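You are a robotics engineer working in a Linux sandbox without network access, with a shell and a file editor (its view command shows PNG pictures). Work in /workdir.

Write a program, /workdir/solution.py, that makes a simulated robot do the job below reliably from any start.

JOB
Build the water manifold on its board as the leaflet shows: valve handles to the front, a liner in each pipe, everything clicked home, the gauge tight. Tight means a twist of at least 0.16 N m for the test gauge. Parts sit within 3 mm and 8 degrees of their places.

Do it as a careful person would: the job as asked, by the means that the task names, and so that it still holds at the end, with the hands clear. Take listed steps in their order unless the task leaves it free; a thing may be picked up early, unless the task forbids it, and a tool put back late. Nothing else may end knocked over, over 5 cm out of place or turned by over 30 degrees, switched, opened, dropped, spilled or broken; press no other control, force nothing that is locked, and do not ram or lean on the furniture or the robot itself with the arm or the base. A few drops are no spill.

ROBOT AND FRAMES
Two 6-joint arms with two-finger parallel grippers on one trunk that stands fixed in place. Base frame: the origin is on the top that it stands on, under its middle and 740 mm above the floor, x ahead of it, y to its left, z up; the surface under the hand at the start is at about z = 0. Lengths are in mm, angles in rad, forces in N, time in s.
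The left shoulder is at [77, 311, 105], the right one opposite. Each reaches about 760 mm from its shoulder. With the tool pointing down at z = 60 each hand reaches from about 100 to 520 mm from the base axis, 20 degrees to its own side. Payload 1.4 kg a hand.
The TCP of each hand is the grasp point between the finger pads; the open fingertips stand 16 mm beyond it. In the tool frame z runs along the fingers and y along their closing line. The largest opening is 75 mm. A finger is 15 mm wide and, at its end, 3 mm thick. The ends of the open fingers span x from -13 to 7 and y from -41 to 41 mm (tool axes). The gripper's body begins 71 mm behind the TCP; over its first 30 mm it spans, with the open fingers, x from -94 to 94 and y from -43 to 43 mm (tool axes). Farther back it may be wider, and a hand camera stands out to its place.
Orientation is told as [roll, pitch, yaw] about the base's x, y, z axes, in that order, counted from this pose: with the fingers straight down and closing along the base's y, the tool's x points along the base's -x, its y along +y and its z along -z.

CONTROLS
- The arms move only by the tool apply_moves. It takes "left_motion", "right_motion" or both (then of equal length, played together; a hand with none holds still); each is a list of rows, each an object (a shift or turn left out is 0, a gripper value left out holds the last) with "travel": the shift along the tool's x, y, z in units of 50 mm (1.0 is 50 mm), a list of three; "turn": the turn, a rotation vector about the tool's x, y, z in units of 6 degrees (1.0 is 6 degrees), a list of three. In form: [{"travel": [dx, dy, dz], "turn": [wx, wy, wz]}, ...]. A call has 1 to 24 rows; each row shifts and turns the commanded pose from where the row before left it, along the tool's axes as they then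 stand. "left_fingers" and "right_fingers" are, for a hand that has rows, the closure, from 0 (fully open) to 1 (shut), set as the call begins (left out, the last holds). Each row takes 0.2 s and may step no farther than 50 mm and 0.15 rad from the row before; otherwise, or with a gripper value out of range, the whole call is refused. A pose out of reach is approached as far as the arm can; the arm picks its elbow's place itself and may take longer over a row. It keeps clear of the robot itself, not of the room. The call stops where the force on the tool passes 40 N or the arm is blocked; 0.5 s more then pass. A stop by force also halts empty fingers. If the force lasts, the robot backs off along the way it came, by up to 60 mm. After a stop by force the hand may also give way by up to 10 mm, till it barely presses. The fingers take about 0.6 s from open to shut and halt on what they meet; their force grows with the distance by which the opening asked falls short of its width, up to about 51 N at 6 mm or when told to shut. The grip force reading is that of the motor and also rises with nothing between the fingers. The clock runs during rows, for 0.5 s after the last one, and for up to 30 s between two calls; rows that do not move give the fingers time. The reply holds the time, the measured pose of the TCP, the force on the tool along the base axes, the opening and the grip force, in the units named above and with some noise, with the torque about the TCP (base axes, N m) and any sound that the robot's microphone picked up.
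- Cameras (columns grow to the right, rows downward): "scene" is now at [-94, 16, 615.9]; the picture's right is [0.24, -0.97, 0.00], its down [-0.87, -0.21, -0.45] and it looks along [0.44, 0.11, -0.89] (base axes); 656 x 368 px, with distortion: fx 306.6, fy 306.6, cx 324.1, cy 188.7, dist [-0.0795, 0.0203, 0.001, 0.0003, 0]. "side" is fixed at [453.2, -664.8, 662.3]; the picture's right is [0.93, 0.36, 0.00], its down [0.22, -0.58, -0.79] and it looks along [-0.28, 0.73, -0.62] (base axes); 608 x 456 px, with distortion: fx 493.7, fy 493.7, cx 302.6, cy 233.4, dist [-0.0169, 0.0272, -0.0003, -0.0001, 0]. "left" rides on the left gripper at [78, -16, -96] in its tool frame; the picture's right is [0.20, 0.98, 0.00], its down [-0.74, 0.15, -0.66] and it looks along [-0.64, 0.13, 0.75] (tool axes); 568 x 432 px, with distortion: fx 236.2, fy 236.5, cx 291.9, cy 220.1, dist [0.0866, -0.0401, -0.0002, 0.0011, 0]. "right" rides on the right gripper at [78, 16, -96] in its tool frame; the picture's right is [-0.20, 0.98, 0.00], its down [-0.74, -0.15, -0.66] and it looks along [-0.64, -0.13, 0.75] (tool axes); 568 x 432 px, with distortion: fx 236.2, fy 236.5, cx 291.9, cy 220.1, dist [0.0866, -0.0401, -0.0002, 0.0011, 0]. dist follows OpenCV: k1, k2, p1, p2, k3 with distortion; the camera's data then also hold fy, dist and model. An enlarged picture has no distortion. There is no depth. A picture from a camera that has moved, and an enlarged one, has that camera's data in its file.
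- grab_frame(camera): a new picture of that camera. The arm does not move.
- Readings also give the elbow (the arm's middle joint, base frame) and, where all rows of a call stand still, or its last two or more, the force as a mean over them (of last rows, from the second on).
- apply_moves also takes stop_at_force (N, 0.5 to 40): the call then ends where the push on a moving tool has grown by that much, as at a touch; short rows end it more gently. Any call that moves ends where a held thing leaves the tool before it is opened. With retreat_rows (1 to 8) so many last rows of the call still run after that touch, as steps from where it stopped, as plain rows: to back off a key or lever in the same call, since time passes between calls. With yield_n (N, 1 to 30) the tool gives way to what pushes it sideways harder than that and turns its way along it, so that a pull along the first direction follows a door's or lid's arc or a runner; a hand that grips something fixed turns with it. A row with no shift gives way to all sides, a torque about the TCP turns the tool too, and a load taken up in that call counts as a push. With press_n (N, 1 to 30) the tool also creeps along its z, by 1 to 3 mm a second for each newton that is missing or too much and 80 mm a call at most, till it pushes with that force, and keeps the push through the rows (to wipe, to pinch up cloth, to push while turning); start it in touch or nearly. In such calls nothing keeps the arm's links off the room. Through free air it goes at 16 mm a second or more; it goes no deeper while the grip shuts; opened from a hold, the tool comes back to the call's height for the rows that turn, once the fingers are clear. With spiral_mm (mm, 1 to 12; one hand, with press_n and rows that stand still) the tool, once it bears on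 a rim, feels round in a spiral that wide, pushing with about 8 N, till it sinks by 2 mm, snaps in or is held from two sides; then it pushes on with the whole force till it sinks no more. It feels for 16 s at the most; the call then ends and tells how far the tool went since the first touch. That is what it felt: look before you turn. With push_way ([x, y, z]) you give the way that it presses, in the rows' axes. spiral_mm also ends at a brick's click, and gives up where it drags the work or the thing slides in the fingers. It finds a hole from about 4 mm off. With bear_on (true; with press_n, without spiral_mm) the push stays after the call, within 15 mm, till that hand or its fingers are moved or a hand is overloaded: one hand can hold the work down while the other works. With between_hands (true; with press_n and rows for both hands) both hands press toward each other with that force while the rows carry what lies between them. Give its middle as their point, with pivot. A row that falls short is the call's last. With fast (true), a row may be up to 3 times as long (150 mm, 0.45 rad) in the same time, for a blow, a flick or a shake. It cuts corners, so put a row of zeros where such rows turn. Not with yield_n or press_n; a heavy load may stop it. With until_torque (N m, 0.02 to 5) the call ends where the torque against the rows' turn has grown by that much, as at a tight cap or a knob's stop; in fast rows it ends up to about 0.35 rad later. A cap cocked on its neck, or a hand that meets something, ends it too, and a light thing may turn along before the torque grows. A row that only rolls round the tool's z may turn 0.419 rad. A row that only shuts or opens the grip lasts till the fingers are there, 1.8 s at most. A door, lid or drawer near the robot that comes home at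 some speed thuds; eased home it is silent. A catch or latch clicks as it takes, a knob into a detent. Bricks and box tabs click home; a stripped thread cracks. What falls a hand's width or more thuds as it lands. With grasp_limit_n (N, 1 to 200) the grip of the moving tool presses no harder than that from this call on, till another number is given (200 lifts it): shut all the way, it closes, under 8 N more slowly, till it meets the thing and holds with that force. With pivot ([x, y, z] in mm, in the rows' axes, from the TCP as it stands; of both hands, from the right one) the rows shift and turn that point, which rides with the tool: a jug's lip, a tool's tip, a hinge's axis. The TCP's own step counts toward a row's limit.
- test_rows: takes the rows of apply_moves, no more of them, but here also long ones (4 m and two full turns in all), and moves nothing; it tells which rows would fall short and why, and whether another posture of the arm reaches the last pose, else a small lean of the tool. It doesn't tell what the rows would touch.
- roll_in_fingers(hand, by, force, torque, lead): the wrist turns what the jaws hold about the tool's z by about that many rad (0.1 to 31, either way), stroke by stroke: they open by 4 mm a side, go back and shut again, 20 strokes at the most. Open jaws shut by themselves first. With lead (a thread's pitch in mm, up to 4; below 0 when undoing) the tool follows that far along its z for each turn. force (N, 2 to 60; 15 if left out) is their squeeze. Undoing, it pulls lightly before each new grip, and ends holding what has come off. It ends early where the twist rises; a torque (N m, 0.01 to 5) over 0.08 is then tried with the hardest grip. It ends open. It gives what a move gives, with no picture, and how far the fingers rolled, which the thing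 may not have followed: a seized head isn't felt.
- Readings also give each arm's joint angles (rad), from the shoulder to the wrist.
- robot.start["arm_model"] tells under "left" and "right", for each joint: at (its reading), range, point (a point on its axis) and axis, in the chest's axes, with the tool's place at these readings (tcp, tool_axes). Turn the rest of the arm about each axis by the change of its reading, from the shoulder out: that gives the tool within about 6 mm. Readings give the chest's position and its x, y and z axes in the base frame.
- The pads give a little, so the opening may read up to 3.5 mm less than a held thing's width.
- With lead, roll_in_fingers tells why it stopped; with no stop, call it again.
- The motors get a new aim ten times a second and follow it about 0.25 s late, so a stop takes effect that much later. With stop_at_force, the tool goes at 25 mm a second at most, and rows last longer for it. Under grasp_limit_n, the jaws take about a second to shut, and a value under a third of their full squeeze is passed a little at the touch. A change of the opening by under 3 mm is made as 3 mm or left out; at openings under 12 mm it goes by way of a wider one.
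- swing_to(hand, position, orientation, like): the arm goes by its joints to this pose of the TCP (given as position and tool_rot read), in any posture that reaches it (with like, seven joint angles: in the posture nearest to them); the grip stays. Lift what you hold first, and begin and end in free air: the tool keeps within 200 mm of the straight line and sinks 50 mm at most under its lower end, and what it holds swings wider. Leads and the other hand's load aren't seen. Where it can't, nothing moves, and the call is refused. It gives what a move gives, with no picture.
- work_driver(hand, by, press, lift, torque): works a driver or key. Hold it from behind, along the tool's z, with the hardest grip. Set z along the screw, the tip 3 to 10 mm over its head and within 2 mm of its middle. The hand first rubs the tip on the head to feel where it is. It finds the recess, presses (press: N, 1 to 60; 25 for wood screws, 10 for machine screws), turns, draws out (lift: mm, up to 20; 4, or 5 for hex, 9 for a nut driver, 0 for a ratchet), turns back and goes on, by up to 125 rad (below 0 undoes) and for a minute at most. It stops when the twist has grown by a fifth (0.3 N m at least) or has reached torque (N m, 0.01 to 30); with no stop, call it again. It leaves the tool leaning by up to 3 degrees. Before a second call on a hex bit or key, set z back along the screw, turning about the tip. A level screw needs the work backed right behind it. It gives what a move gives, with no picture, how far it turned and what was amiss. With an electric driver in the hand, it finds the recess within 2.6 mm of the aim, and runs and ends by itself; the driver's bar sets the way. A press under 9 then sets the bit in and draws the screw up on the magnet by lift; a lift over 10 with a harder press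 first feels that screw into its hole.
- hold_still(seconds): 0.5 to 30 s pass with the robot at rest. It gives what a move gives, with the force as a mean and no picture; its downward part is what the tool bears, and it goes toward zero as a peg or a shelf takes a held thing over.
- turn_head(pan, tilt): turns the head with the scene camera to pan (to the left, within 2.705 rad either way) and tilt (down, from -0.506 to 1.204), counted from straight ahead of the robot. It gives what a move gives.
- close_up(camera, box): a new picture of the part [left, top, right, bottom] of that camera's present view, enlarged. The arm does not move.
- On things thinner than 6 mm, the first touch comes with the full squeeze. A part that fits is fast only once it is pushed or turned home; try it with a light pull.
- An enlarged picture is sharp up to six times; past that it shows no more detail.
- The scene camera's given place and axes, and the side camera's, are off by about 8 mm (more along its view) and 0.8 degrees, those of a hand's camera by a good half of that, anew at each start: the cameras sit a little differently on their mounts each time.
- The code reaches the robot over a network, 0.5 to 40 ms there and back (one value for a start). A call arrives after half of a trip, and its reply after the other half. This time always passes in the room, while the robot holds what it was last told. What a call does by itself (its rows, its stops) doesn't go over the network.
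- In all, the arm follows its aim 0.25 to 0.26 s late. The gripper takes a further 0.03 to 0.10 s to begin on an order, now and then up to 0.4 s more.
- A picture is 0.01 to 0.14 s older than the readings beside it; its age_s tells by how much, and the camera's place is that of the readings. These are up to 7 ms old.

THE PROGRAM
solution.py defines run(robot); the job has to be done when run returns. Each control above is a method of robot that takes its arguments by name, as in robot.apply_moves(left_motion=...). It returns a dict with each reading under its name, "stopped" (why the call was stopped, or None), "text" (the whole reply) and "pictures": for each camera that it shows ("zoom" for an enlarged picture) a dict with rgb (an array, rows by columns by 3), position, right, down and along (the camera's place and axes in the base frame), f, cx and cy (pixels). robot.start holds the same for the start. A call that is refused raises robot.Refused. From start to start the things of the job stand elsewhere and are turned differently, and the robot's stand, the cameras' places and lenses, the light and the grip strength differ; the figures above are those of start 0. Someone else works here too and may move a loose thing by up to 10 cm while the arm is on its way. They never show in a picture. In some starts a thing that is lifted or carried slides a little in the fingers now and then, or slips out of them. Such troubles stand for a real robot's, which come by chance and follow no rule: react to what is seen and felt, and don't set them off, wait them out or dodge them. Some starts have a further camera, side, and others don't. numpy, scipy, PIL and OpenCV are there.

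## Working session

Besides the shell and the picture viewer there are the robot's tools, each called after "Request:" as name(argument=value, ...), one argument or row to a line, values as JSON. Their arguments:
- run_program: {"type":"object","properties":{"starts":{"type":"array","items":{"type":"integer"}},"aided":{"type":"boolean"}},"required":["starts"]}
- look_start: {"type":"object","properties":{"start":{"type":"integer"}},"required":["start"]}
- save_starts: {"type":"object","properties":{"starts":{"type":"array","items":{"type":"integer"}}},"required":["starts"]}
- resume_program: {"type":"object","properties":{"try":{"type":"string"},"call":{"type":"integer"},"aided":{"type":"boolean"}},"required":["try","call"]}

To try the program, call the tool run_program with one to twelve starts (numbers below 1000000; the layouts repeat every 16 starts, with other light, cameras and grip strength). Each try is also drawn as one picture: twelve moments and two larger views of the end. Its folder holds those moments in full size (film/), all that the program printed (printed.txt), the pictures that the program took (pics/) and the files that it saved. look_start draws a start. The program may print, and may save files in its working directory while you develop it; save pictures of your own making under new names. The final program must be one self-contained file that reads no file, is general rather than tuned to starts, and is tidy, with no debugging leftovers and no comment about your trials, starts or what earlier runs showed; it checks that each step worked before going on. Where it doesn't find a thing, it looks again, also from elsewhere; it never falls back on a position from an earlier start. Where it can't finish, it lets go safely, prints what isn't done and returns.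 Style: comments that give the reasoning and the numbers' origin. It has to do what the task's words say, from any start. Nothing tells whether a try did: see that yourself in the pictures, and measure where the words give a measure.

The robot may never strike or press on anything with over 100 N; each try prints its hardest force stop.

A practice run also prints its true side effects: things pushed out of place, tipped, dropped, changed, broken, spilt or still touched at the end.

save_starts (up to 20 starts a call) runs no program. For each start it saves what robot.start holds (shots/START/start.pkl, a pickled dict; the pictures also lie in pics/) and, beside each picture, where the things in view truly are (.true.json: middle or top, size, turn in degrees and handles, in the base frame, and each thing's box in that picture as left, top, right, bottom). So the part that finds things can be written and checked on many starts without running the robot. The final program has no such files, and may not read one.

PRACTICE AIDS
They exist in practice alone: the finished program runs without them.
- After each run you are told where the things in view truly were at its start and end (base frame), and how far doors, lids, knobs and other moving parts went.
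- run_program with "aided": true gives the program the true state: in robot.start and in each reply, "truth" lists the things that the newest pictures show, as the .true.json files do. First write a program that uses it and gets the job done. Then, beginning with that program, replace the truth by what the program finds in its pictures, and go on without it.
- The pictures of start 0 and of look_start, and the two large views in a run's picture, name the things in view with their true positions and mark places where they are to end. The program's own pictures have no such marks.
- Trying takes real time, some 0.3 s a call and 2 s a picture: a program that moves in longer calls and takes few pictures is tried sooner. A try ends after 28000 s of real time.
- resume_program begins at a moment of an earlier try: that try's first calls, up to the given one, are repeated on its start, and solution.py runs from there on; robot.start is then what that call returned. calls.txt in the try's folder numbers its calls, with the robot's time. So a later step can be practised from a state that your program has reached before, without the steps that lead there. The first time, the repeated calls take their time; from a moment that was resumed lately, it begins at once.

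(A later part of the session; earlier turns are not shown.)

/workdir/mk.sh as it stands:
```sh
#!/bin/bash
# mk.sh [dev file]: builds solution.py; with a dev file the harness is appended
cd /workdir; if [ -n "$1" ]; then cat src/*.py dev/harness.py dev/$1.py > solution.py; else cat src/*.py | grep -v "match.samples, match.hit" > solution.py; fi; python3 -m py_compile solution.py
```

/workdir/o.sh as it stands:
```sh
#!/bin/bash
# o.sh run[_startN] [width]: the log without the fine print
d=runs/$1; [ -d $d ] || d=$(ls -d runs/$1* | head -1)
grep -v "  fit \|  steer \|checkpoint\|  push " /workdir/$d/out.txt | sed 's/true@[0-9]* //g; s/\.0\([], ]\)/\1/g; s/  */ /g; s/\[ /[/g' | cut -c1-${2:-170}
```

```bash
cd /workdir && cat src/i_job.py
```

```text
# ---------------------------------------------------------------------------------------------
# The job
# ---------------------------------------------------------------------------------------------

BAR_WEIGHT = 6.5
SNAPS = ('clamp', 'valve', 'pipe', 'cap')
SMALL = ('pipe', 'liner', 'cap')    # these are aimed by enlarged pictures


def steps():
    """The leaflet's steps: each part, the thing it sits on, and its pose there."""
    yield 'bar', 'board', shift(z=CRADLE_FLOOR)
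    yield 'first clamp', 'board', shift(0, PIN_Y, CRADLE_TOP)
    yield 'second clamp', 'board', shift(0, -PIN_Y, CRADLE_TOP)
    yield 'gauge', 'bar', shift(0, PORT_Y, PORT_TOP - GRIPS['gauge'].depth)
    for colour in OUTLETS:
        yield colour + ' valve', 'bar', shift(0, STUB_Y[colour], STUB_TOP - GRIPS['valve'].depth)
    for kind, under, top in (('pipe', 'valve', 66), ('liner', 'pipe', 83.8), ('cap', 'pipe', 85.3)):
        for colour in OUTLETS:
            yield f'{colour} {kind}', f'{colour} {under}', shift(z=top - GRIPS[kind].depth)


class Job:
    def __init__(self, robot):
        self.rig = Rig(robot)
        self.world = self.rig.world
        self.finder, self.planner = Finder(self.rig), Planner(self.world)
        self.hand = None    # the one at work; the other is parked
        self.move = None    # of the part in hand
        self.origin = None  # the parent and the pose from which that was taken
        # A computation that fails on an odd picture is met like any other mishap: by backing off and looking again.
        self.troubles = Trouble, robot.Refused, ValueError, LookupError, cv2.error
        self.done = []
        self.fast = set()   # the parts that were heard to snap home, and the gauge once tight

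    def use(self, hand):
        for other in SIDE:
            if other != hand:
                self.rig.park(other)
        self.hand = hand

    def holds(self, name):
        return self.world.things[name].parent in SIDE

    def held(self, name):
        """A held part's pose in the tool."""
        return inverse(self.world.pose(self.hand)) @ self.world.pose(name)

    def seat(self):
        return self.world.pose(self.move.parent) @ self.move.seat

    def over(self, name, rise):
        """The tool's pose that has the held part so high over its seat."""
        held = self.held(name)
        left = tilt_in_fingers(held, self.move.grasp) * (1 - self.move.share)
        return self.world.pose(self.move.parent) @ shift(z=rise) @ self.move.seat @ inverse(held @ nudge(left))

    def offset(self, name):
        """Where a part is thought to be, against its seat."""
        pose = inverse(self.world.pose(self.move.parent)) @ self.world.pose(name)
        return np.r_[pose[:3, 3] - self.move.seat[:3, 3], as_six(inverse(self.move.seat) @ pose)[3:]]

    def foot(self, name):
        """The lowest corners of a held part, in the tool."""
        corners = self.world.things[name].shape.corners()
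        return carry(self.held(name), corners[corners[:, 2] < 2])

    def height(self, name):
        """How high the highest point of a held part's foot is over its seat."""
        return carry(inverse(self.seat()) @ self.world.pose(self.hand), self.foot(name))[:, 2].max()

    def approach(self, name, parent, seat):
        """Brings a hand over a part, and returns that pose once the part is seen right under it."""
        world, rig = self.world, self.rig
        seen = False
        for _ in range(8):
            if not self.finder.known(name):
                self.use(None)
                self.finder.look_again(name)
                seen = False
            move = self.move = self.planner.plan(name, parent, seat, self.hand, seen)
            pose = world.pose(name)
            above = self.planner.raised(move.hand, pose @ move.grasp, self.planner.rises(name, pose, pose @ move.grasp)[0])
            off = as_six(inverse(world.pose(move.hand)) @ above)
            if seen and move.hand == self.hand and length(off[:3]) < 30 and length(off[3:]) < 0.45:
                return above
            self.use(move.hand)
            self.planner.failed.append((name, move.hand, above))    # unless the hand gets there and sees the part
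            rig.travel(move.hand, posture(move.hand, above), move.width + move.spare)
            seen = self.finder.spot(move.hand, name, seen)
            if seen:
                self.planner.failed.pop()
                if name == 'bar' and world.things[name].parent == 'table':
                    self.finder.count_stubs(move.hand)
        raise Trouble(f'the {name} cannot be made out')

    def take(self, name, parent, seat, above):
        """Closes a hand on a part, and lifts it unless it stands in its seat already."""
        world, rig, grip = self.world, self.rig, GRIPS[kind_of(name)]
        hand, pose, seated = self.hand, world.pose(name), world.things[name].parent == parent
        tool = pose @ self.move.grasp
        self.origin = world.things[name].parent, inverse(world.pose(world.things[name].parent)) @ pose
        if abs(world.opening[hand] - self.move.width - self.move.spare) > 4:
            rig.set_fingers(hand, self.move.width + self.move.spare)
        self.planner.failed.append((name, hand, tool))      # unless the fingers close on it
        rig.steer(hand, above, 25)
        rig.steer(hand, self.planner.lifted(hand, tool, 15), 20)
        miss = rig.servo(hand, tool, 0.7 if kind_of(name) == 'liner' or self.move.spare < SPARE else 1.8, pace=10)
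        if length(miss[0]) > 6 or abs(rig.set_fingers(hand, 0) - self.move.width) > 3.8:
            self.finder.astray.add(name)
            raise Trouble(f'the fingers did not close on the {name}')
        self.planner.failed.clear()
        self.finder.end_hunt(name)
        self.finder.astray.discard(name)
        # The flat fingers square the part up and centre it; only its place in their plane stays.
        off = as_six(inverse(world.pose(hand)) @ tool) * [1, 0, 1, 0, 1, 0]
        world.put(name, hand, nudge(off) @ inverse(self.move.grasp), (0, 0, 0, 0, 0, 0.12 * (kind_of(name) == 'valve')))
        self.finder.loosen(name, 1.5)
        if seated and self.move.parent == parent:
            if len(grip.alike) > 1:
                turn = heading(inverse(world.pose(parent) @ seat) @ pose)
                step = 2 * np.pi / len(grip.alike)
                self.move = self.move._replace(seat=seat @ spin(2, step * round(turn / step)))
            return self.sight(name)
        rig.weight[hand] = BAR_WEIGHT * (name == 'bar')
        rig.steer(hand, self.planner.lifted(hand, tool, 25), 12)
        rig.servo(hand, self.planner.raised(hand, tool, self.planner.rises(name, pose, tool)[1]), 6, pace=25)
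        self.finder.held(self.finder.close_up(hand, name, 15) if kind_of(name) in SMALL else rig.view(hand), name)

    def sight(self, name, close=None):
        """Looks at the held part and its seat; failing that, in the other enlargement."""
        close = kind_of(name) in SMALL if close is None else close
        self.finder.shake(self.move.parent)
        seen = self.finder.sight(self.hand, name, close) or self.finder.sight(self.hand, name, not close)
        if not seen and self.move.parent != 'table':
            raise Trouble(f'the {name} or its seat cannot be made out')

    def keep_aim(self, name):
        aimed = self.planner.aim(name, self.move, (0,))
        if not aimed:
            raise Trouble(f'the {name} has shifted in the fingers')
        self.move = aimed

    def bring(self, name, rise):
        """Carries the held part over its seat, with room to spare should it slide, and looks at both."""
        load = self.world.things[name].shape, self.held(name)
        above = self.planner.raised(self.hand, self.over(name, rise), HOVER)
        self.rig.travel(self.hand, self.rig.reach(self.hand, above), load=load)
        self.sight(name, False)
        self.keep_aim(name)

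    def enter(self, name):
        """Gets the held part's foot into its seat. Where it lands on the rim, it is lifted and aimed anew."""
        rig, hand, mouth = self.rig, self.hand, GRIPS[kind_of(name)].depth
        # A miss that the pictures do not show lies along the line of sight, and is searched for there.
        way = unit((self.seat() - self.world.pose(hand + ' camera'))[:3, 3] * [1, 1, 0])
        for aside in shift(*np.outer(way, [0, 0, 1.3, -1.3, 2.6, -2.6, 3.9, 0])):
            rig.servo(hand, aside @ self.over(name, mouth + 5), 1.5, self.foot(name))
            self.sight(name)
            if kind_of(name) in SMALL:
                self.finder.cross_check(name)
            self.keep_aim(name)
            rig.servo(hand, aside @ self.over(name, mouth + 2.5), 0.6, self.foot(name))
            for rise in (mouth - 3, mouth - 8):
                rig.steer(hand, aside @ self.over(name, rise), 4, free=False)
            if name == 'bar':
                # The cradles' end walls have no lead-in: an end that lands on one is slid off it.
                for along in (0, 4, -4, 0):
                    rig.steer(hand, shift(*along * self.seat()[:3, 1]) @ self.over(name, 14), 4, free=False)
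            self.sight(name)
            # The bar's far end is judged less well. The gauge sinks only 5 mm, to its thread, and may look 3 mm too high.
            if self.height(name) < mouth - {'bar': 4.5, 'gauge': 1}.get(name, 2.5):
                return
        raise Trouble(f'the {name} does not enter its seat')

    def lower(self, name):
        """Lowers the held part till it is home or holds the hand up. A liner falls the rest of the way."""
        lowest = 6 if kind_of(name) == 'liner' and self.move.parent != 'table' else -4
        for rise in np.arange(self.offset(name)[2] - 7, lowest - 5, -7):
            self.rig.steer(self.hand, self.over(name, max(rise, lowest)), 4, free=False)
            if self.offset(name)[2] > rise + 5:
                break

    def let_go(self, name):
        """Opens the fingers with the arm slack, and draws the hand up and clear."""
        world, rig, hand, kind = self.world, self.rig, self.hand, kind_of(name)
        rig.weight[hand] = 0.0
        rig.play(hand, [rig.lead(hand, world.q[hand], 0.5)] * 2)
        proud = kind in SNAPS and name not in self.fast and self.move.parent != 'table'
        world.put(name, self.move.parent, self.move.seat @ shift(z=proud * max(0, self.offset(name)[2])),
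                  (0.4, 0.4, 2, 0.008, 0.008, 0.1 * (kind == 'valve')))
        for touched in (name, name, self.move.parent):
            self.finder.shake(touched)
        rig.set_fingers(hand, self.move.width + 12)
        top = carry(world.pose(name), world.things[name].shape.corners())[:, 2].max()
        tool = world.pose(hand)
        rig.steer(hand, shift(z=12) @ tool, 8)
        rig.steer(hand, self.planner.raised(hand, tool, max(top, Room.LOOSE_TOP) + 30 - tool[2, 3]), 20)

    def set_down(self, name):
        self.bring(name, 15)
        self.lower(name)
        self.let_go(name)
        self.world.doubt(self.world.things[name].slot, (2, 2, 0, 0, 0, 0))
        if name not in self.finder.LOOSE or lean(self.move.seat) > 0.1:     # it may roll, or fall off its narrow foot
            self.finder.astray.add(name)

    def screw(self):
        """Screws the gauge in, stroke by stroke, and tightens it."""
        world, rig, hand = self.world, self.rig, self.hand
        seat, upright = self.seat(), grasps(GRIPS['gauge'])[list(PITCHES).index(0)]
        tools = seat @ shift(z=2) @ upright
        free = np.isfinite(self.planner.seating(Room(world, hand, ['gauge', *SIDE]), 'gauge', seat @ upright))
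        # A stroke goes clockwise over the longest run of headings that the arm has room for.
        joined = free & np.roll(free, 1) & (abs(np.diff(posture(hand, tools)[np.arange(-1, len(tools)), 5])) < 1)
        runs = [np.argmin(np.roll(joined, -1 - i)[::-1]) for i in range(len(tools))]
        first, stroke = tools[np.argmax(runs)], max(runs) * 15 * DEG
        if stroke < 0.5:
            raise Trouble('there is no room to turn the gauge')

        def turn(start, end, push=0.0):
            """Turns the tool clockwise about the port. Returns the twist, by the lag of the wrist's roll."""
            angles = np.linspace(start, end, int(abs(end - start) / 0.13) + 2)[1:]
            lag = rig.follow(hand, seat @ spin(2, -angles) @ inverse(seat) @ first, push)
            return SIDE[hand] * lag[5] * STIFFNESS[5] / 1000

        def regrip(angle, squeeze):
            rig.set_fingers(hand, GRIPS['gauge'].width + 12)
            turn(angle, 0)
            rig.servo(hand, first, 1.5)
            if abs(rig.set_fingers(hand, 0, squeeze) - GRIPS['gauge'].width) > 4:
                raise Trouble('the gauge is out of its port')

        world.put('gauge', 'bar', self.move.seat, (0.3, 0.3, 0.5, 0.008, 0.008, 0))
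        angle = (heading(first) - heading(world.pose(hand)) + 0.2) % (2 * np.pi) - 0.2
        # The thread has four turns. A grip of 8 N slips at about 0.25 N m, which ends the free run
        # gently; one of 20 N slips at about 0.55 N m, well over the twist asked for and friction.
        for _ in range(int(6 * 2 * np.pi / stroke) + 3):
            regrip(angle, 8)
            angle = stroke
            if turn(0, stroke, 2) > 0.15:
                regrip(angle, 20)
                twists = []
                for angle in np.arange(0.1, 0.51, 0.1):
                    twists.append(turn(angle - 0.1, angle))
                if max(twists) > 0.35:
                    return self.fast.add('gauge')
        raise Trouble('the gauge does not get tight')

    def is_home(self, name):
        """Judges a part that has just been looked at. Half the allowed turn leaves room for the look's own error."""
        if self.world.things[name].parent != self.move.parent or self.move.parent == 'table':
            return False
        if kind_of(name) in ('bar', 'liner'):   # the clamps and the caps only snap home with these right down
            return abs(self.offset(name)[2]) < 4
        return name in self.fast and (kind_of(name) != 'valve' or abs(self.offset(name)[5]) < 4 * DEG)

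    def check(self, name):
        """Looks at a part that was let go. Tells whether it is home."""
        view = self.finder.close_up(self.hand, name, 10, 30) if kind_of(name) in SMALL else self.rig.view(self.hand)
        if name in self.finder.settle(view, self.finder.in_sight(view, name)) or name in self.fast:
            return self.is_home(name)
        self.finder.astray.add(name)
        return False

    def advance(self, name, parent, seat, misses):
        """Takes a part on by one move, from wherever it is. Tells whether it is then home."""
        kind = kind_of(name)
        if not self.holds(name):
            above = self.approach(name, parent, seat)
            if self.is_home(name):
                return True
            self.take(name, parent, seat, above)
        snaps = self.rig.snaps
        carried = self.move.parent == 'table' or self.height(name) > GRIPS[kind].depth or length(self.offset(name)[:2]) > 8
        if carried:
            aimed = misses < 2 and self.move.seat is not None and self.planner.aim(name, self.move, GRIPS[kind].alike)
            self.move = aimed or self.planner.rest(name, self.move)
            if self.move.parent == 'table':
                self.set_down(name)
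                return False
            self.bring(name, GRIPS[kind].depth)
            self.enter(name)
        if name == 'gauge':
            self.screw()
        else:
            self.lower(name)
            # A hand that leans far would push askew, so it first takes the part anew in its seat.
            if kind in SNAPS and name not in self.fast and not (carried and lean(self.move.grasp) < 143 * DEG):
                self.rig.press(self.hand, self.over(name, 0), snaps)
            if self.rig.snaps > snaps:
                self.fast.add(name)
        self.let_go(name)
        return self.check(name)

    def back_off(self, name):
        """After a failure the hand goes straight up till it is clear, with the part if it holds it."""
        world, rig, hand = self.world, self.rig, self.hand
        if self.holds(name) and name in self.fast:
            return self.let_go(name)
        load = (world.things[name].shape, self.held(name)) if self.holds(name) else None
        if not load:
            rig.set_fingers(hand, max(world.opening[hand], self.move.width + self.move.spare))
        rises = np.arange(0, 130, 10)
        poses = self.planner.raised(hand, np.array([world.pose(hand)] * len(rises)), rises)
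        true = posture(hand, poses)
        within = np.flatnonzero(joint_room(true) > 0)
        if len(within):
            gaps = np.minimum(*Room(world, hand).clearance(true[within], world.opening[hand], load, Room.LOOSE_TOP))
            rig.servo(hand, poses[within[np.minimum(gaps, 12).argmax()]], 4, pace=10)

    def mark_slip(self, name, parent, seat):
        """A part that has slipped is taken to be in its seat if it was over that, else where it came from."""
        over_seat = length((inverse(self.world.pose(parent) @ seat) @ self.world.pose(self.hand))[:2, 3]) < 20
        self.world.put(name, *((parent, seat) if over_seat else self.origin), (1, 1, 1, 0.02, 0.02, 0))
        self.finder.astray.add(name)

    def fit(self, name, parent, seat):
        """Tries to get a part from where it lies to its seat. One that keeps missing is set down and taken anew."""
        misses = troubles = 0
        for _ in range(14):
            try:
                if self.advance(name, parent, seat, misses):
                    return True
                misses = 0
            except self.troubles as trouble:
                print(f'Trying again: {trouble}.')
                if isinstance(trouble, Slip):
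                    self.mark_slip(name, parent, seat)
                misses, troubles = (misses + 1) * self.holds(name), troubles + 1
                self.calmly(self.back_off, name)
            if troubles > 3 and not self.holds(name):
                return False
        raise Trouble(f'the {name} could not be fitted')

    def push_home(self, name):
        """Pushes on a clamp with the shut fingers, as the gauge leaves no room to grip it."""
        world, rig = self.world, self.rig
        hand, grasp = self.planner.pushing(name)
        self.use(hand)
        above = self.planner.raised(hand, world.pose(name) @ grasp, GRIPS['hump'].depth + HOVER)
        rig.travel(hand, rig.reach(hand, above), 1)
        world.doubt(world.things[name].slot, (0, 0, 2, 0, 0, 0))
        view = rig.view(hand)
        self.finder.settle(view, self.finder.in_sight(view, name))
        rig.servo(hand, shift(z=6) @ world.pose(name) @ grasp, 1.5)
        rig.press(hand, world.pose(name) @ grasp, rig.snaps)
        rig.steer(hand, above, 12)

    def do_step(self, parts):
        """Fits the parts of one step. One that gives trouble waits, as its neighbours may be in its way."""
        for _ in range(len(parts) + 4):
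            name, parent, seat = parts.pop(0)
            if self.fit(name, parent, seat):
                self.done.append(name)
            else:
                if not parts and self.world.things[name].parent == 'table':
                    self.finder.forget(name)    # it may have been mistaken
                parts.append((name, parent, seat))
            # A sideways push on a tall part rolls the bar, which can lever a clamp off its catch.
            if self.rig.popped:
                self.rig.popped = False
                for clamp in (part for part in self.done if kind_of(part) == 'clamp'):
                    self.calmly(self.push_home, clamp)
            if not parts:
                return
        raise Trouble(f'the {parts[0][0]} could not be fitted')

    def build(self):
        self.finder.survey()
        for _, parts in groupby(steps(), lambda step: kind_of(step[0])):
            self.do_step(list(parts))

    def give_up(self):
        for name in [name for name, _, _ in steps() if self.holds(name)]:
            self.move = self.planner.rest(name, self.move)
            self.set_down(name)

    def calmly(self, action, *arguments):
        """Does what can be done of an action that only clears up."""
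        try:
            if self.hand:
                action(*arguments)
        except self.troubles as trouble:
            print(f'While clearing up: {trouble}.')


def run(robot):
    job = Job(robot)
    try:
        job.build()
    except job.troubles as trouble:
        print(f'Stopping: {trouble}.')
        job.calmly(job.give_up)
    job.calmly(job.use, None)
    left = [name for name, _, _ in steps() if name not in job.done]
    print('Not fitted: ' + ', '.join(left) + '.' if left else 'The manifold is built.')
```

```bash
cd /workdir && cat src/h_plan.py; cat dev/harness.py; cat dev/x4.py; cat res.sh
```

```text
# ---------------------------------------------------------------------------------------------
# Choosing the hand and the grasp
# ---------------------------------------------------------------------------------------------

SPARE = 14      # how much wider than a part the fingers go down round it
HOVER = 28      # how high over its seat's mouth a part arrives
DETOUR = 4      # the cost of setting a part down on its way

Grip = namedtuple('Grip', 'width point pad headings alike depth push tilt endwise', defaults=[(0,), 0, 0, 0, False])
# A move takes a part to a seat on its parent. Of the part's tilt in the fingers, a share is made up for.
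Move = namedtuple('Move', 'cost hand grasp width parent seat share spare', defaults=[1.0, SPARE])
HEADINGS = np.arange(0, 360, 15)
PITCHES = np.arange(-35, 61, 5)
ALL_PITCHES = np.arange(-180, 180, 5)

# For each kind of part: its width in the fingers; a point of it, and the point of the pads (x, z)
# that goes there; the headings from which it can be taken; the turns that leave it looking the same;
# how deep it goes into its seat; the hardest push that it may need; and the tilt at which it still enters.
GRIPS = {
    'bar': Grip(26, (0, -4, 15.5), (0, 3), (90, 270), (0,), CRADLE_TOP - CRADLE_FLOOR, 10, 0.01),
    'clamp': Grip(24, (0, 0, 10), (0.5, 9), (0, 180), (0, 180), PIN_TOP - CRADLE_TOP, 35, 0.02),
    'gauge': Grip(50, (0, 0, 38), (0, 0), HEADINGS, HEADINGS, 10.5, 5, 0.02),
    'valve': Grip(26, (0, 0, 55), (-1, 0), (330, 345, 0, 15, 30), (0,), 20, 35, 0.02),
    'pipe': Grip(15.6, (0, 0, 70), (-1, 0), HEADINGS, HEADINGS, 21, 35, 0.03),
    'liner': Grip(15.2, (0, 0, 18.9), (1.5, 10.5), HEADINGS, HEADINGS, 18.1, 0, 0.14),
    'cap': Grip(25, (0, 0, 19.5), (-1, 3), HEADINGS, HEADINGS, 21.3, 35, 0.03),
    'hump': Grip(0, (0, 0, 17), (1, 15), HEADINGS, (0,), 12, 35, 0),    # of a clamp, under the shut fingers
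}
# Further grips, with the fingertips, for parts that have fallen over. Those that close on a part's
# two ends cannot right it, but get it out of a tight place.
RIGHTING_GRIPS = {
    'bar': [Grip(15.4, (0, STUB_Y['blue'], 43), (0, 10.5), (0, 180))],
    'clamp': [Grip(24, (0, 0, 6), (0, 10.5), (0, 180)), Grip(59.6, (0, 0, 7), (0, 10), (90, 270))],
    'gauge': [Grip(50, (0, 0, 31), (0, 8), HEADINGS), Grip(45, (0, 0, 22.5), (0, 5), (0, 180), endwise=True)],
    'valve': [Grip(26, (0, 0, 12), (0, 8), (0, 180)), Grip(26, (0, 0, 52), (0, 8), (0, 180)),
              Grip(38, (-6, 0, 50), (0, 9), (75, 90, 105, 255, 270, 285))],
    'pipe': [Grip(15.6, (0, 0, z), (1, 10.5), HEADINGS) for z in (18, 42, 66)],
    'liner': [Grip(11.7, (0, 0, 8), (0, 10.5), HEADINGS), Grip(19.6, (0, 0, 9.8), (1, 11), (0, 180), endwise=True)],
    'cap': [Grip(25, (0, 0, 15), (0, 8), HEADINGS), Grip(29.5, (0, 0, 14.7), (0, 7), (0, 180), endwise=True)],
}


def grasps(grip, pitches=PITCHES):
    """The tool's pose in the part's frame, for each pitch and heading."""
    return (shift(*grip.point) @ spin(0, grip.endwise * np.pi / 2) @ spin(2, HEADINGS * DEG)
            @ spin(1, np.pi - pitches[:, None] * DEG) @ shift(-grip.pad[0], 0, -grip.pad[1]))


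def only(headings):
    """The cost that rules out all other headings."""
    return np.where(np.isin(HEADINGS, headings), 0, np.inf)


def tilt_in_fingers(held, grasp):
    """The turn about a held part's foot that would bring it back to the tilt of the planned grasp."""
    return as_six(inverse(held) @ inverse(grasp)) * [0, 0, 0, 1, 1, 0]


class Planner:
    def __init__(self, world):
        self.world = world
        self.failed = []    # part, hand and tool pose of the looks and grasps that came to nothing

    def rises(self, name, pose, tools):
        """How far over its grasp the hand looks at a part, and how far it lifts it."""
        heights = carry(pose, self.world.things[name].shape.corners())[:, 2]
        look = max(Room.LOOSE_TOP, heights.max()) + 31 - tools[..., 2, 3]     # the fingertips stay 15 mm over it
        return look, max(25, (100 if kind_of(name) == 'pipe' else 80) - heights.min())

    def lifted(self, hand, tools, rise):
        """Tool poses so much higher. Close to the shoulder, which overhangs, they slant away along the fingers' plane."""
        away = np.clip(100 - length(tools[..., :2, 3] - arm_base(hand)[:2, 3]), 0, 35) * np.minimum(rise / 40, 1.3)
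        return shift(-away * tools[..., 0, 0], -away * tools[..., 1, 0], rise) @ tools

    def raised(self, hand, tools, rise):
        """Like lifted, but leaning outward where the wrist would else be at its stop."""
        poses = self.lifted(hand, tools, rise)
        beyond = self.world.read_for(hand, np.nan_to_num(posture(hand, poses), nan=1.0))[..., 3] - JOINT_HIGH[3]
        out = poses[..., :2, 3] - arm_base(hand)[:2, 3]
        yaw = np.arctan2(out[..., 1], out[..., 0])
        # Near the shoulder, only a third of a lean goes to the wrist.
        leaning = np.clip(np.maximum(beyond + 0.16, 3 * beyond + 0.21), 0, np.clip(rise / 170, 0.25, 0.5))
        turn = spin(2, yaw) @ spin(1, -leaning) @ spin(2, -yaw)
        poses[..., :3, :3] = (turn @ poses)[..., :3, :3]
        return poses

    def rate(self, room, tools, stops, opening, push=0.0, spare=1.0):
        """The cost of each tool pose, by the joints' room and the gaps round the hand.

        Each stop is a rise over the pose and the floor that the hand has to clear there.
        """
        hand, costs = room.hand, np.zeros(tools.shape[:-2])
        for i, (rise, floor) in enumerate(stops):
            true = posture(hand, (self.raised if floor else self.lifted)(hand, tools, rise))
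            live = np.isfinite(costs) & (joint_room(true) > -0.1)
            costs[~live] = np.inf
            if not live.any():
                break
            true = true[live]
            read = self.world.read_for(hand, true)
            slack = joint_room(read) - 0.035 * spare
            if push and i == 0:
                slack = np.minimum(slack, joint_room(read + give(hand, read, -push * UP)) + 0.03 * (1 - spare))
            tips, rest = room.clearance(true, opening, None, floor)
            gap = np.minimum(tips - 2 * spare, rest - 4 * spare)
            cost = 0.5 * np.exp(-np.maximum(slack, 0) / 0.04) + 1.5 * np.exp(-np.maximum(gap, 0) / 4)
            cost += abs(true[:, 4:] - [np.pi / 2, 0]) @ [0.2, 0.05]
            costs[live] += np.where((slack > 0) & (gap > 0), cost, np.inf)
        return costs

    def taking(self, room, name, pose, grip, pitches=PITCHES, spare=SPARE):
        tools = pose @ grasps(grip, pitches)
        look, lift = self.rises(name, pose, tools)
        stops = [(3, 0), (25, 0), (look, Room.LOOSE_TOP), (lift, Room.LOOSE_TOP)]
        costs = self.rate(room, tools, stops, grip.width + spare, 0, (spare / SPARE) ** 2)
        if kind_of(name) == 'valve':    # its turn shows best with the handle toward the camera
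            costs += 0.6 * np.sin(HEADINGS * DEG) ** 2
        # The open fingers go straight down past the part, so their closing line has to be about level.
        slant = abs(tools[..., 2, 1])
        return costs + only(grip.headings) + np.where(slant < 0.35, 10 * slant ** 2, np.inf)

    def seating(self, room, name, tools, spare=1.0):
        grip = GRIPS[kind_of(name)]
        stops = [(11 if kind_of(name) == 'liner' else 4, 0), (grip.depth + 8, 0), (grip.depth + HOVER, 1)]
        # A pitched hand pushes with its weak wrist, and its camera sees the seat from the side.
        pitch = 180 - lean(tools) / DEG
        costs = self.rate(room, tools, stops, grip.width + 10, grip.push, spare) + (pitch / 25) ** 2
        if kind_of(name) == 'gauge' and spare == 1:     # the hand has to turn it upright there
            costs += np.select([pitch < 3, pitch < 16], [0, 3], np.inf)
        return costs

    def best(self, hand, name, taking, leaving, parent, seat, turns):
        """The cheapest grasp that serves at both ends, with the part left in any of these turns."""
        grip = GRIPS[kind_of(name)]
        total = np.array([taking + np.roll(leaving, -list(HEADINGS).index(turn), 1) for turn in turns])
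        turn, pitch, heading_ = np.unravel_index(total.argmin(), total.shape)
        return Move(total.min(), hand, grasps(grip)[pitch, heading_], grip.width, parent, seat @ spin(2, turns[turn] * DEG))

    def resting_places(self, room, hands):
        """A few places on the table with free room round them, the best for these arms first."""
        places = grid((120, 400, -500, 500), 10)
        free = room.gaps(places[:, None] + np.vstack([20 * circle(6), 40 * circle(12)]) + 10 * UP, -30).min(1)
        reach = np.array([length(places[:, :2] - arm_base(hand)[:2, 3]) for hand in hands])
        costs = np.where((free > 0) & (reach.min(0) > 215), abs(reach.max(0) - 300) - 4 * free, np.inf)
        for _ in range(5):
            place = places[costs.argmin()]
            if np.isfinite(costs.min()):
                yield shift(*place)
            costs[length(places - place) < 50] = np.inf

    def relays(self, rooms, name, taking, seating, parent, seat):
        """Moves to a place on the table from which the part can be taken to its seat."""
        grip = GRIPS[kind_of(name)]
        for place in self.resting_places(rooms['left'], SIDE):
            # The part will not stand quite where it was meant to, so the way on must allow for that.
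            there = {hand: [self.taking(rooms[hand], name, place @ shift(*aside), grip._replace(headings=HEADINGS))
                            for aside in 7 * circle(3)] for hand in SIDE}
            there = {hand: np.max(costs, 0) for hand, costs in there.items()}
            for turn in HEADINGS[::2] if len(grip.alike) < 3 else (0,):
                onward = min(self.best(hand, name, np.roll(there[hand], -list(HEADINGS).index(turn), 1) + only(grip.headings),
                                       seating[hand], parent, seat, grip.alike).cost for hand in SIDE)
                for hand in SIDE:
                    move = self.best(hand, name, taking[hand], there[hand], 'table', place,
                                     (turn,) if len(grip.alike) < 3 else grip.alike)
                    yield move._replace(cost=move.cost + onward + DETOUR)

    def rightings(self, rooms, name, bias, spare):
        """Moves that take a fallen part as nearly from its top end as the table lets the hand."""
        for grip in [GRIPS[kind_of(name)], *RIGHTING_GRIPS[kind_of(name)]]:
            choice = grasps(grip, ALL_PITCHES)
            for hand in SIDE:
                costs = self.taking(rooms[hand], name, self.world.pose(name), grip, ALL_PITCHES, spare)
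                costs += bias(hand, choice) + 30 * (1 if grip.endwise else abs(ALL_PITCHES[:, None]) / 180)
                yield Move(costs.min(), hand, choice.reshape(-1, 4, 4)[costs.argmin()], grip.width, 'table', None, spare=spare)

    def looks(self, rooms, name, bias):
        """Moves that only bring a hand over a part."""
        pose = self.world.pose(name)
        tools = shift(*self.world.middle(name)) @ grasps(GRIPS['hump'])
        for hand in SIDE:
            costs = self.rate(rooms[hand], tools, [(self.rises(name, pose, tools)[0], Room.LOOSE_TOP)], 60)
            costs += bias(hand, inverse(pose) @ tools) + abs(PITCHES[:, None]) / 30
            yield Move(costs.min(), hand, inverse(pose) @ tools.reshape(-1, 4, 4)[costs.argmin()], 60 - SPARE, 'table', None)

    def plan(self, name, parent, seat, at_work, arrived):
        """The next move of a part: to its seat, or else to a place from which it can be taken there."""
        world, grip, pose = self.world, GRIPS[kind_of(name)], self.world.pose(name)
        rooms = {hand: Room(world, hand, [name, *SIDE]) for hand in SIDE}

        def bias(hand, choice):
            """Changing arms takes time; a hand over the part keeps its turn unless another is much better."""
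            def unlike(tool):
                return np.minimum(3 - np.sum((pose @ choice)[..., :3, :3] * tool[:3, :3], (2, 3)), 1)

            shunned = sum(0.5 + 3 * (unlike(tool) < 0.15) for *whose, tool in self.failed if whose == [name, hand])
            return shunned + (arrived * unlike(world.pose(hand)) if hand == at_work else 0.8 + arrived)

        def cheapest():
            return min(moves, key=lambda move: move.cost)

        taking = {hand: self.taking(rooms[hand], name, pose, grip) + bias(hand, grasps(grip)) for hand in SIDE}
        seating = {hand: self.seating(rooms[hand], name, world.pose(parent) @ seat @ grasps(grip)) for hand in SIDE}
        moves = [self.best(hand, name, taking[hand], seating[hand], parent, seat, grip.alike) for hand in SIDE]
        if world.things[name].parent != parent:
            if cheapest().cost > DETOUR + 3 and any(np.isfinite(costs).any() for costs in taking.values()):
                moves += self.relays(rooms, name, taking, seating, parent, seat)
            # From afar a part's pose may be misjudged, so the hand first goes to look.
            for spare in (SPARE, SPARE / 2):
                if cheapest().cost == np.inf:
                    moves += self.rightings(rooms, name, bias, spare) if arrived else self.looks(rooms, name, bias)
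        if cheapest().cost == np.inf:
            raise Trouble(f'no grasp takes the {name} to its place')
        return cheapest()

    def pushing(self, name):
        """The hand, and its pose against a clamp, that pushes the clamp home."""
        tools = self.world.pose(name) @ grasps(GRIPS['hump'])
        costs = {hand: self.seating(Room(self.world, hand, [name, *SIDE]), 'hump', tools) for hand in SIDE}
        hand = min(SIDE, key=lambda hand: costs[hand].min())
        if not np.isfinite(costs[hand].min()):
            raise Trouble(f'no hand gets at the {name}')
        return hand, grasps(GRIPS['hump']).reshape(-1, 4, 4)[costs[hand].argmin()]

    def setting_down(self, room, tools, move, spare=0.3):
        return self.rate(room, tools, [(3, 0), (25, 0), (85, Room.LOOSE_TOP)], move.width + 12, 0, spare)

    def aim(self, name, move, turns):
        """Fits a move to the way that the part now lies in the fingers. None if the arm cannot follow it."""
        world, grip = self.world, GRIPS[kind_of(name)]
        room, tool = Room(world, move.hand, [name, *SIDE]), world.pose(move.hand)
        held = inverse(tool) @ world.pose(name)
        tilt, shares = tilt_in_fingers(held, move.grasp), np.linspace(1, 0, 5)
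        seats = move.seat @ spin(2, np.array(turns) * DEG)
        holds = np.array([held @ nudge(tilt * (1 - share)) for share in shares])
        tools = world.pose(move.parent) @ seats[:, None] @ inverse(holds)
        if move.parent == 'table':
            costs = self.setting_down(room, tools, move)
        else:
            costs = self.seating(room, name, tools, 0.3)
        left = (1 - shares) * length(tilt) / grip.tilt
        costs += np.where(left <= 1, 3 * left ** 2, np.inf) + 0.3 * (np.array(turns) > 0)[:, None]
        turn, share = np.unravel_index(costs.argmin(), costs.shape)
        return move._replace(seat=seats[turn], share=shares[share]) if np.isfinite(costs.min()) else None

    def rest(self, name, move):
        """A move that sets the held part on the table to be taken anew: upright, or else on its side."""
        world, shape = self.world, self.world.things[name].shape
        rooms = {hand: Room(world, hand, [name, *SIDE]) for hand in SIDE}
        room, held = rooms[move.hand], inverse(world.pose(move.hand)) @ world.pose(name)
        turns = spin(2, HEADINGS * DEG) @ spin(1, np.pi - np.arange(-70, 71, 2.5)[:, None] * DEG) @ held
        places = [*self.resting_places(room, [move.hand]), shift(*world.middle(name)[:2])]
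        seats = (np.array(places)[:, None, None] @ shape.grounded(turns)).reshape(-1, 4, 4)
        seats = seats[room.gaps(carry(seats, shape.skin(16)) + 6 * UP).min(1) > 4]
        tools, tilts = seats @ inverse(held), lean(seats)
        costs = self.setting_down(room, tools, move, 1) + ((180 - lean(tools) / DEG) / 50) ** 2
        # It rights itself while its middle is well over its foot.
        foot = shape.corners()[shape.corners()[:, 2] < 2]
        stands = tilts < 0.6 * np.arctan2(np.ptp(foot[:, :2], axis=0).min() / 2, shape.middle()[2])
        costs += np.where(stands, tilts, 30 * DEG + abs(tilts - np.pi / 2)) / (3 * DEG)
        # On its side, it has to leave a hand room to come from nearer its top end, 40 degrees off its axis.
        flat = np.flatnonzero(~stands & (costs < costs[~stands].min(initial=np.inf) + 5))
        pads = carry(tools[flat], 8 * UP[None])[:, 0]
        nexts = shift(*pads.T) @ spin(2, np.arctan2(seats[flat, 1, 2], seats[flat, 0, 2])) @ spin(1, 230 * DEG)
        nexts = nexts[:, None] @ spin(2, np.array([0, np.pi])) @ shift(z=-8)
        onward = np.full(len(seats), 10.0)
        for hand in SIDE:
            onward[flat] = np.minimum(onward[flat], self.setting_down(rooms[hand], nexts, move, 1.5).min(1))
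        costs += onward * ~stands
        if not np.isfinite(costs).any():
            raise Trouble(f'there is nowhere to set the {name} down')
        return move._replace(parent='table', seat=seats[costs.argmin()], share=1.0)


# ==== DEV HARNESS ====
import pickle, time, traceback, os
np.set_printoptions(precision=2, suppress=True, linewidth=170)
_OUT = open('out.txt', 'w'); _T0 = time.time(); _TAP = None; _JOB = None; RESUME = None; VERB = 1
import builtins
def pr(*a): builtins.print('%3d %4.0f' % (_TAP.n, _TAP.t), *a, file=_OUT, flush=True)
_USUAL = ('stops so far', 'hardest press', 'left joints allow', 'right joints allow', 't:', 'left_', 'right_', 'chest', 'head pan')
class Tap:
    def __init__(s, robot):
        global _TAP; _TAP = s
        s.r, s.start, s.Refused = robot, robot.start, robot.Refused; s.n = s.n0 = 0; s.t = 0; s.truth = {}; s.keep('start', {}, robot.start)
    def keep(s, name, k, r):
        r = dict(r); s.t = r.get('t', s.t)
        for t in r.get('truth') or []: s.truth.setdefault(t['name'], {})[s.n] = s.truth.get(t['name'], {}).get(s.n, []) + [t]
        if r.get('pictures'):
            r['pictures'] = {c: dict(p, rgb=cv2.imencode('.png', p['rgb'])[1]) for c, p in r['pictures'].items() if c != 'side'}
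        with open('log.pkl', 'ab') as f: pickle.dump((name, k, r), f)
    def __getattr__(s, name):
        if name.startswith('__'): raise AttributeError(name)
        def f(**k):
            r = getattr(s.r, name)(**k); s.n += 1; s.keep(name, k, r)
            odd = [l for l in r['text'].split('\n') if l and not l.startswith(_USUAL)]
            if odd and name not in ('grab_frame', 'close_up'): pr('>>', name, ' | '.join(odd)[:500])
            return r
        return f
_TRUE = {'bar': 'brass manifold bar', 'clamp': 'saddle clamp', 'gauge': 'test gauge', 'liner': 'pipe liner'}
def true_of(name):
    k = kind_of(name); c = name.split()[0]
    if name == 'gauge2':
        n = max(_TAP.truth['test gauge']); t = _TAP.truth['test gauge'][n][0]; return 'true@%d %s yaw %s tilt %s z %s' % (n, t['centre'], t['yaw'], t['tilt'], t['foot_top_z'])
    key = _TRUE.get(k) or {'valve': c + ' ball valve', 'pipe': c + ' pipe length'}.get(k)
    if key not in _TAP.truth or not _JOB.finder.known(name): return ''
    n = max(_TAP.truth[key]); mid = carry(_JOB.world.pose(name), _JOB.world.things[name].shape.middle()[None])[0]
    t = min(_TAP.truth[key][n], key=lambda t: length(mid - t['centre']))
    return 'true@%d %s yaw %s tilt %s z %s est %s' % (n, t['centre'], t['yaw'], t['tilt'], t['foot_top_z'], mid.round(1))
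def dump_state(job):
    w, r = job.world, job.rig
    return dict(state=w.state.copy(), cover=w.cover.copy(), things={n: (t.parent, t.pose) for n, t in w.things.items()}, slots={n: t.slot for n, t in w.things.items()}, q=dict(w.q), opening=dict(w.opening), head=w.head,
                aim=dict(r.aim), sag={h: v.copy() for h, v in r.sag.items()}, weight=dict(r.weight), table=r.table_colour, lenses={c:dict(vars(l)) for c,l in r.lenses.items()}, hand=job.hand, n=_TAP.n, i=_TAP.n - _TAP.n0)
def load_state(job, S):
    w, r = job.world, job.rig
    w.state, w.cover, w.q, w.opening, w.head = S['state'].copy(), S['cover'].copy(), dict(S['q']), dict(S['opening']), S['head']
    for n, (p, T) in S['things'].items(): w.things[n].parent, w.things[n].pose, w.things[n].slot = p, T, S['slots'][n]
    if RESUME and os.path.exists(os.path.dirname(RESUME)+'/first.pkl'): job.finder.boxes, job.finder.first_seen = pickle.load(open(os.path.dirname(RESUME)+'/first.pkl','rb')); save_first(job)
    if 'astray' in S: job.finder.astray, job.finder.stands, job.finder.empty, job.origin = S['astray']; job.finder.empty={k:[p for p in v if len(p)==3] for k,v in job.finder.empty.items()}
    r.aim, r.sag, r.weight, r.table_colour, job.hand = dict(S['aim']), dict(S['sag']), dict(S['weight']), S['table'], S['hand']
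    for c,p in pickle.load(open('/workdir/shots/0/start.pkl','rb'))['pictures'].items():
        r.lenses[c]=Lens(p)
        if c in S.get('lenses',{}): vars(r.lenses[c]).update(S['lenses'][c])
    if S.get('move'): m=list(S['move']); job.move=Move(*(m if len(m)>=7 else m[:3]+[GRIPS[kind_of(S['name'])].width]+m[3:]))
    job.done=list(S.get('done_list',())); job.fast=set(S.get('fast',())); r.stopped=set(S.get('stopped',()))
def save_first(job): pickle.dump((job.finder.boxes, job.finder.first_seen), open('first.pkl','wb'))
def checkpoint(tag, **more):
    pickle.dump(dict(dump_state(_JOB), move=_JOB.move and tuple(_JOB.move), fast=set(_JOB.fast), done_list=list(_JOB.done), stopped=set(_JOB.rig.stopped), astray=(_JOB.finder.astray,_JOB.finder.stands,_JOB.finder.empty,_JOB.origin), **more), open('state_%03d.pkl' % _TAP.n, 'wb')); pr('== checkpoint', tag)
def start_job(robot):
    global _JOB
    tap = Tap(robot)
    if RESUME: tap.start = dict(robot.start, pictures={})
    _JOB = Job(tap); S = None
    if RESUME: S = pickle.load(open(RESUME, 'rb')); load_state(_JOB, S); tap.n = tap.n0 = S['n']
    return _JOB, S
_vinit = View.__init__
def _vi(s, camera, picture, table):
    _vinit(s, camera, picture, table); s.raw = picture['rgb']; s.n = _TAP.n; s.over = None
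    if _JOB.hand:
        with open('views.pkl', 'ab') as f: pickle.dump(('before', s.n, camera, small(dump_state(_JOB))), f)
def small(S): return dict(S, cover=S['cover'].astype(np.float32))
View.__init__ = _vi
_fit = World.fit
def _f(s, view, names):
    m = _fit(s, view, names); m.view = view
    if view.camera != 'scene' or VERB > 1 or _JOB.hand:
        pr('   fit', view.camera, 'strain %.1f' % m.strain, '; '.join('%s %d/%d/%d' % (n, 100 * m.shown[n], 100 * m.edges[n], 100 * m.colour[n]) for n in names if m.shown[n] > .05))
    return m
World.fit = _f
_acc = World.accept
def _a(s, m):
    _acc(s, m); v = m.view; sc = 1.6
    if v.over is None: v.over = cv2.resize(np.ascontiguousarray(v.raw[:, :, ::-1]), None, fx=sc, fy=sc, interpolation=cv2.INTER_CUBIC)
    for p, h in zip(m.samples.pixels, m.hit): cv2.circle(v.over, tuple(int(a) for a in ((p + .5) * sc - .5) * 16), 13, (0, 255, 0) if h else (255, 0, 255), -1, cv2.LINE_AA, 4)
    cv2.imwrite('fit_%03d.jpg' % v.n, v.over)
    if _JOB.hand:
        with open('views.pkl', 'ab') as f: pickle.dump(('after', v.n, v.camera, dict(dump_state(_JOB), cover=None, names=[n for n in m.edges if m.sound(n)])), f)
World.accept = _a
_steer = Rig.steer
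def _s(s, hand, pose, *a, **k):
    r = _steer(s, hand, pose, *a, **k); T = s.world.pose(hand)
    if VERB: pr('   steer', hand[0], pose[:3, 3].round(0), 'miss', (T[:3, 3] - pose[:3, 3]).round(1), (as_six(T @ inverse(pose))[3:] * 1e3).round(0), 'sag', (s.sag[hand] * 1e3).round(0), 'F', s.reply[hand + '_force'], a[1:] or '', k or '')
    return r
Rig.steer = _s
_plan = Planner.plan
def _p(s, name, *a):
    m = _plan(s, name, *a); pr('plan', name, m.hand, '%.2f' % m.cost, 'pitch', round(180 - lean(m.grasp) / DEG), m.parent, true_of(name)); return m
Planner.plan = _p
def off(name):
    o=_JOB.offset(name); return 'off %s'%((o*[1,1,1,1e3,1e3,1e3]).round(1))
def wrapm(cls,m,after):
    f=getattr(cls,m)
    def g(s,*a,**k):
        r=f(s,*a,**k); after(r,*a); return r
    setattr(cls,m,g)
def print(*a): pr('PRINT',*a)
def hold(name):
    return 'hold %s'%((as_six(_JOB.move.grasp@_JOB.held(name))*[1,1,1,1/DEG,1/DEG,1/DEG]).round(1))
wrapm(Job,'take',lambda r,name,*a:(pr('picked',name,'width',_JOB.world.opening[_JOB.hand],hold(name)),checkpoint(name+' picked',name=name)))
wrapm(Job,'sight',lambda r,name,*c:pr('sight',off(name),hold(name),true_of(name)))
wrapm(Finder,'cross_check',lambda r,name:pr('cross',off(name),true_of(name),true_of(_JOB.move.parent)))
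wrapm(Job,'lower',lambda r,name:pr('lowered',off(name)))
wrapm(Planner,'aim',lambda r,name,m,t:(r is None or r.share<1 or not np.allclose(r.seat,m.seat)) and pr('aim',r and (r.parent,r.share,round(heading(inverse(m.seat)@r.seat)/DEG))))
wrapm(Job,'check',lambda r,name:pr('HOME' if r else 'NOT HOME',name,off(name) if _JOB.finder.known(name) else '',true_of(name)))
wrapm(Job,'fit',lambda r,name,*a:checkpoint(name+' done',name=name,done=1) if r else pr('POSTPONED',name))
wrapm(Job,'back_off',lambda r,name:checkpoint(name+' backed off',name=name))
wrapm(Finder,'survey',lambda r:(save_first(_JOB),checkpoint('survey')))
_play=Rig.play; _PRESS=[0]
def _pl(s,hand,*a,**k):
    r=_play(s,hand,*a,**k)
    if _PRESS[0]: pr('  push',s.reply[hand+'_force'],s.reply[hand+'_wrist_torque'],(s.world.pose(hand)[:3,3]-_PRESS[0][0][:3,3]).round(1))
    return r
Rig.play=_pl; _press=Rig.press
def _pr(s,hand,pose,n):
    _PRESS[0]=(pose,) if PUSHLOG else 0
    try: r=_press(s,hand,pose,n)
    finally: _PRESS[0]=0
    pr('pressed',s.snaps-n); return r
Rig.press=_pr
_tinit=Trouble.__init__
VERB=0; ALLDONE=0; LAST=20; PUSHLOG=1; HOOK=None
wrapm(Job,'push_home',lambda r,name:pr('pushed home',name))
wrapm(Finder,'look_again',lambda r,name:pr('looked again',name,_JOB.finder.known(name) and (_JOB.world.things[name].parent,_JOB.world.middle(name).round(),'tilt %d'%(lean(_JOB.world.pose(name))/DEG),'cpu %d'%time.process_time(),true_of(name))))
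wrapm(Finder,'inspect',lambda r,v,name,p:pr('inspected',name,r and (_JOB.world.things[name].parent,_JOB.world.middle(name).round(),'tilt %d'%(lean(_JOB.world.pose(name))/DEG)),'cpu %d'%time.process_time()))
_run=run; _steps=steps; _Job=Job
def run(robot):
    global Job, steps
    job,S=start_job(robot); todo=list(_steps())[:LAST]
    if S:
        job.finder.survey=lambda:None
        if 'name' in S:
            k=[t[0] for t in _steps()].index(S['name']); job.done=[t[0] for t in todo[:k] if kind_of(t[0])!=kind_of(S['name']) or t[0] in job.done or ALLDONE]+[S['name']]*('done' in S)
            todo=sorted([t for t in todo if t[0] not in job.done],key=lambda t:t[0]!=S['name'])
    steps=lambda:todo; Job=lambda robot:job
    try:
        if HOOK: HOOK(job)
        _run(robot)
    except Exception: pr(traceback.format_exc())
    pr('END cpu %.0f'%time.process_time())
#!/bin/bash
# res.sh dev run call [extra python]: builds a solution that resumes from a checkpoint
cd /workdir; ls runs/$2*/state_$(printf %03d $3).pkl >/dev/null || exit 1; ./mk.sh $1; echo "RESUME='$(ls -d /workdir/runs/$2* | head -1)/state_$(printf %03d $3).pkl'; $4" >> solution.py; grep -n "^ *[0-9]" runs/$2*/calls.txt | tail -1 | cut -c1-100
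```

```bash
cd /workdir && ./mk.sh x4 && cat u.sh w.sh
```

```text
#!/bin/bash
for d in runs/$1*; do echo "== $d"; grep -E "inspected|looked|PRINT|NOT HOME|POSTP|END|!!|heard: (pop|thud)" $d/out.txt | sed 's/  */ /g' | cut -c1-120 | head -${2:-24}; done
#!/bin/bash
# w.sh run from to [lines]: condensed window
./o.sh $1 400 | awk -v a=$2 -v b=$3 '$1>=a&&$1<=b' | grep -v " cross \| lowered \|TOOK" | sed 's/^ *\([0-9]*\) *[0-9]* /\1 /; s/PRINT Trying again: /!! /; s/ z \[[^]]*\]//; s/\.[0-9]\([], ]\)/\1/g; s/\.\([], ]\)/\1/g; s/array(\(\[[^]]*\]\)).*/\1/; s/hold \[[^]]*\]//; s/  */ /g; s/apply_moves //; s/(red|blue|white|orange) //' | cut -c1-${5:-125} | uniq -f1 -c | sed 's/^ *1 //; s/^ *\([0-9]*\) \([0-9]\)/x\1 \2/' | head -${4:-30}
```

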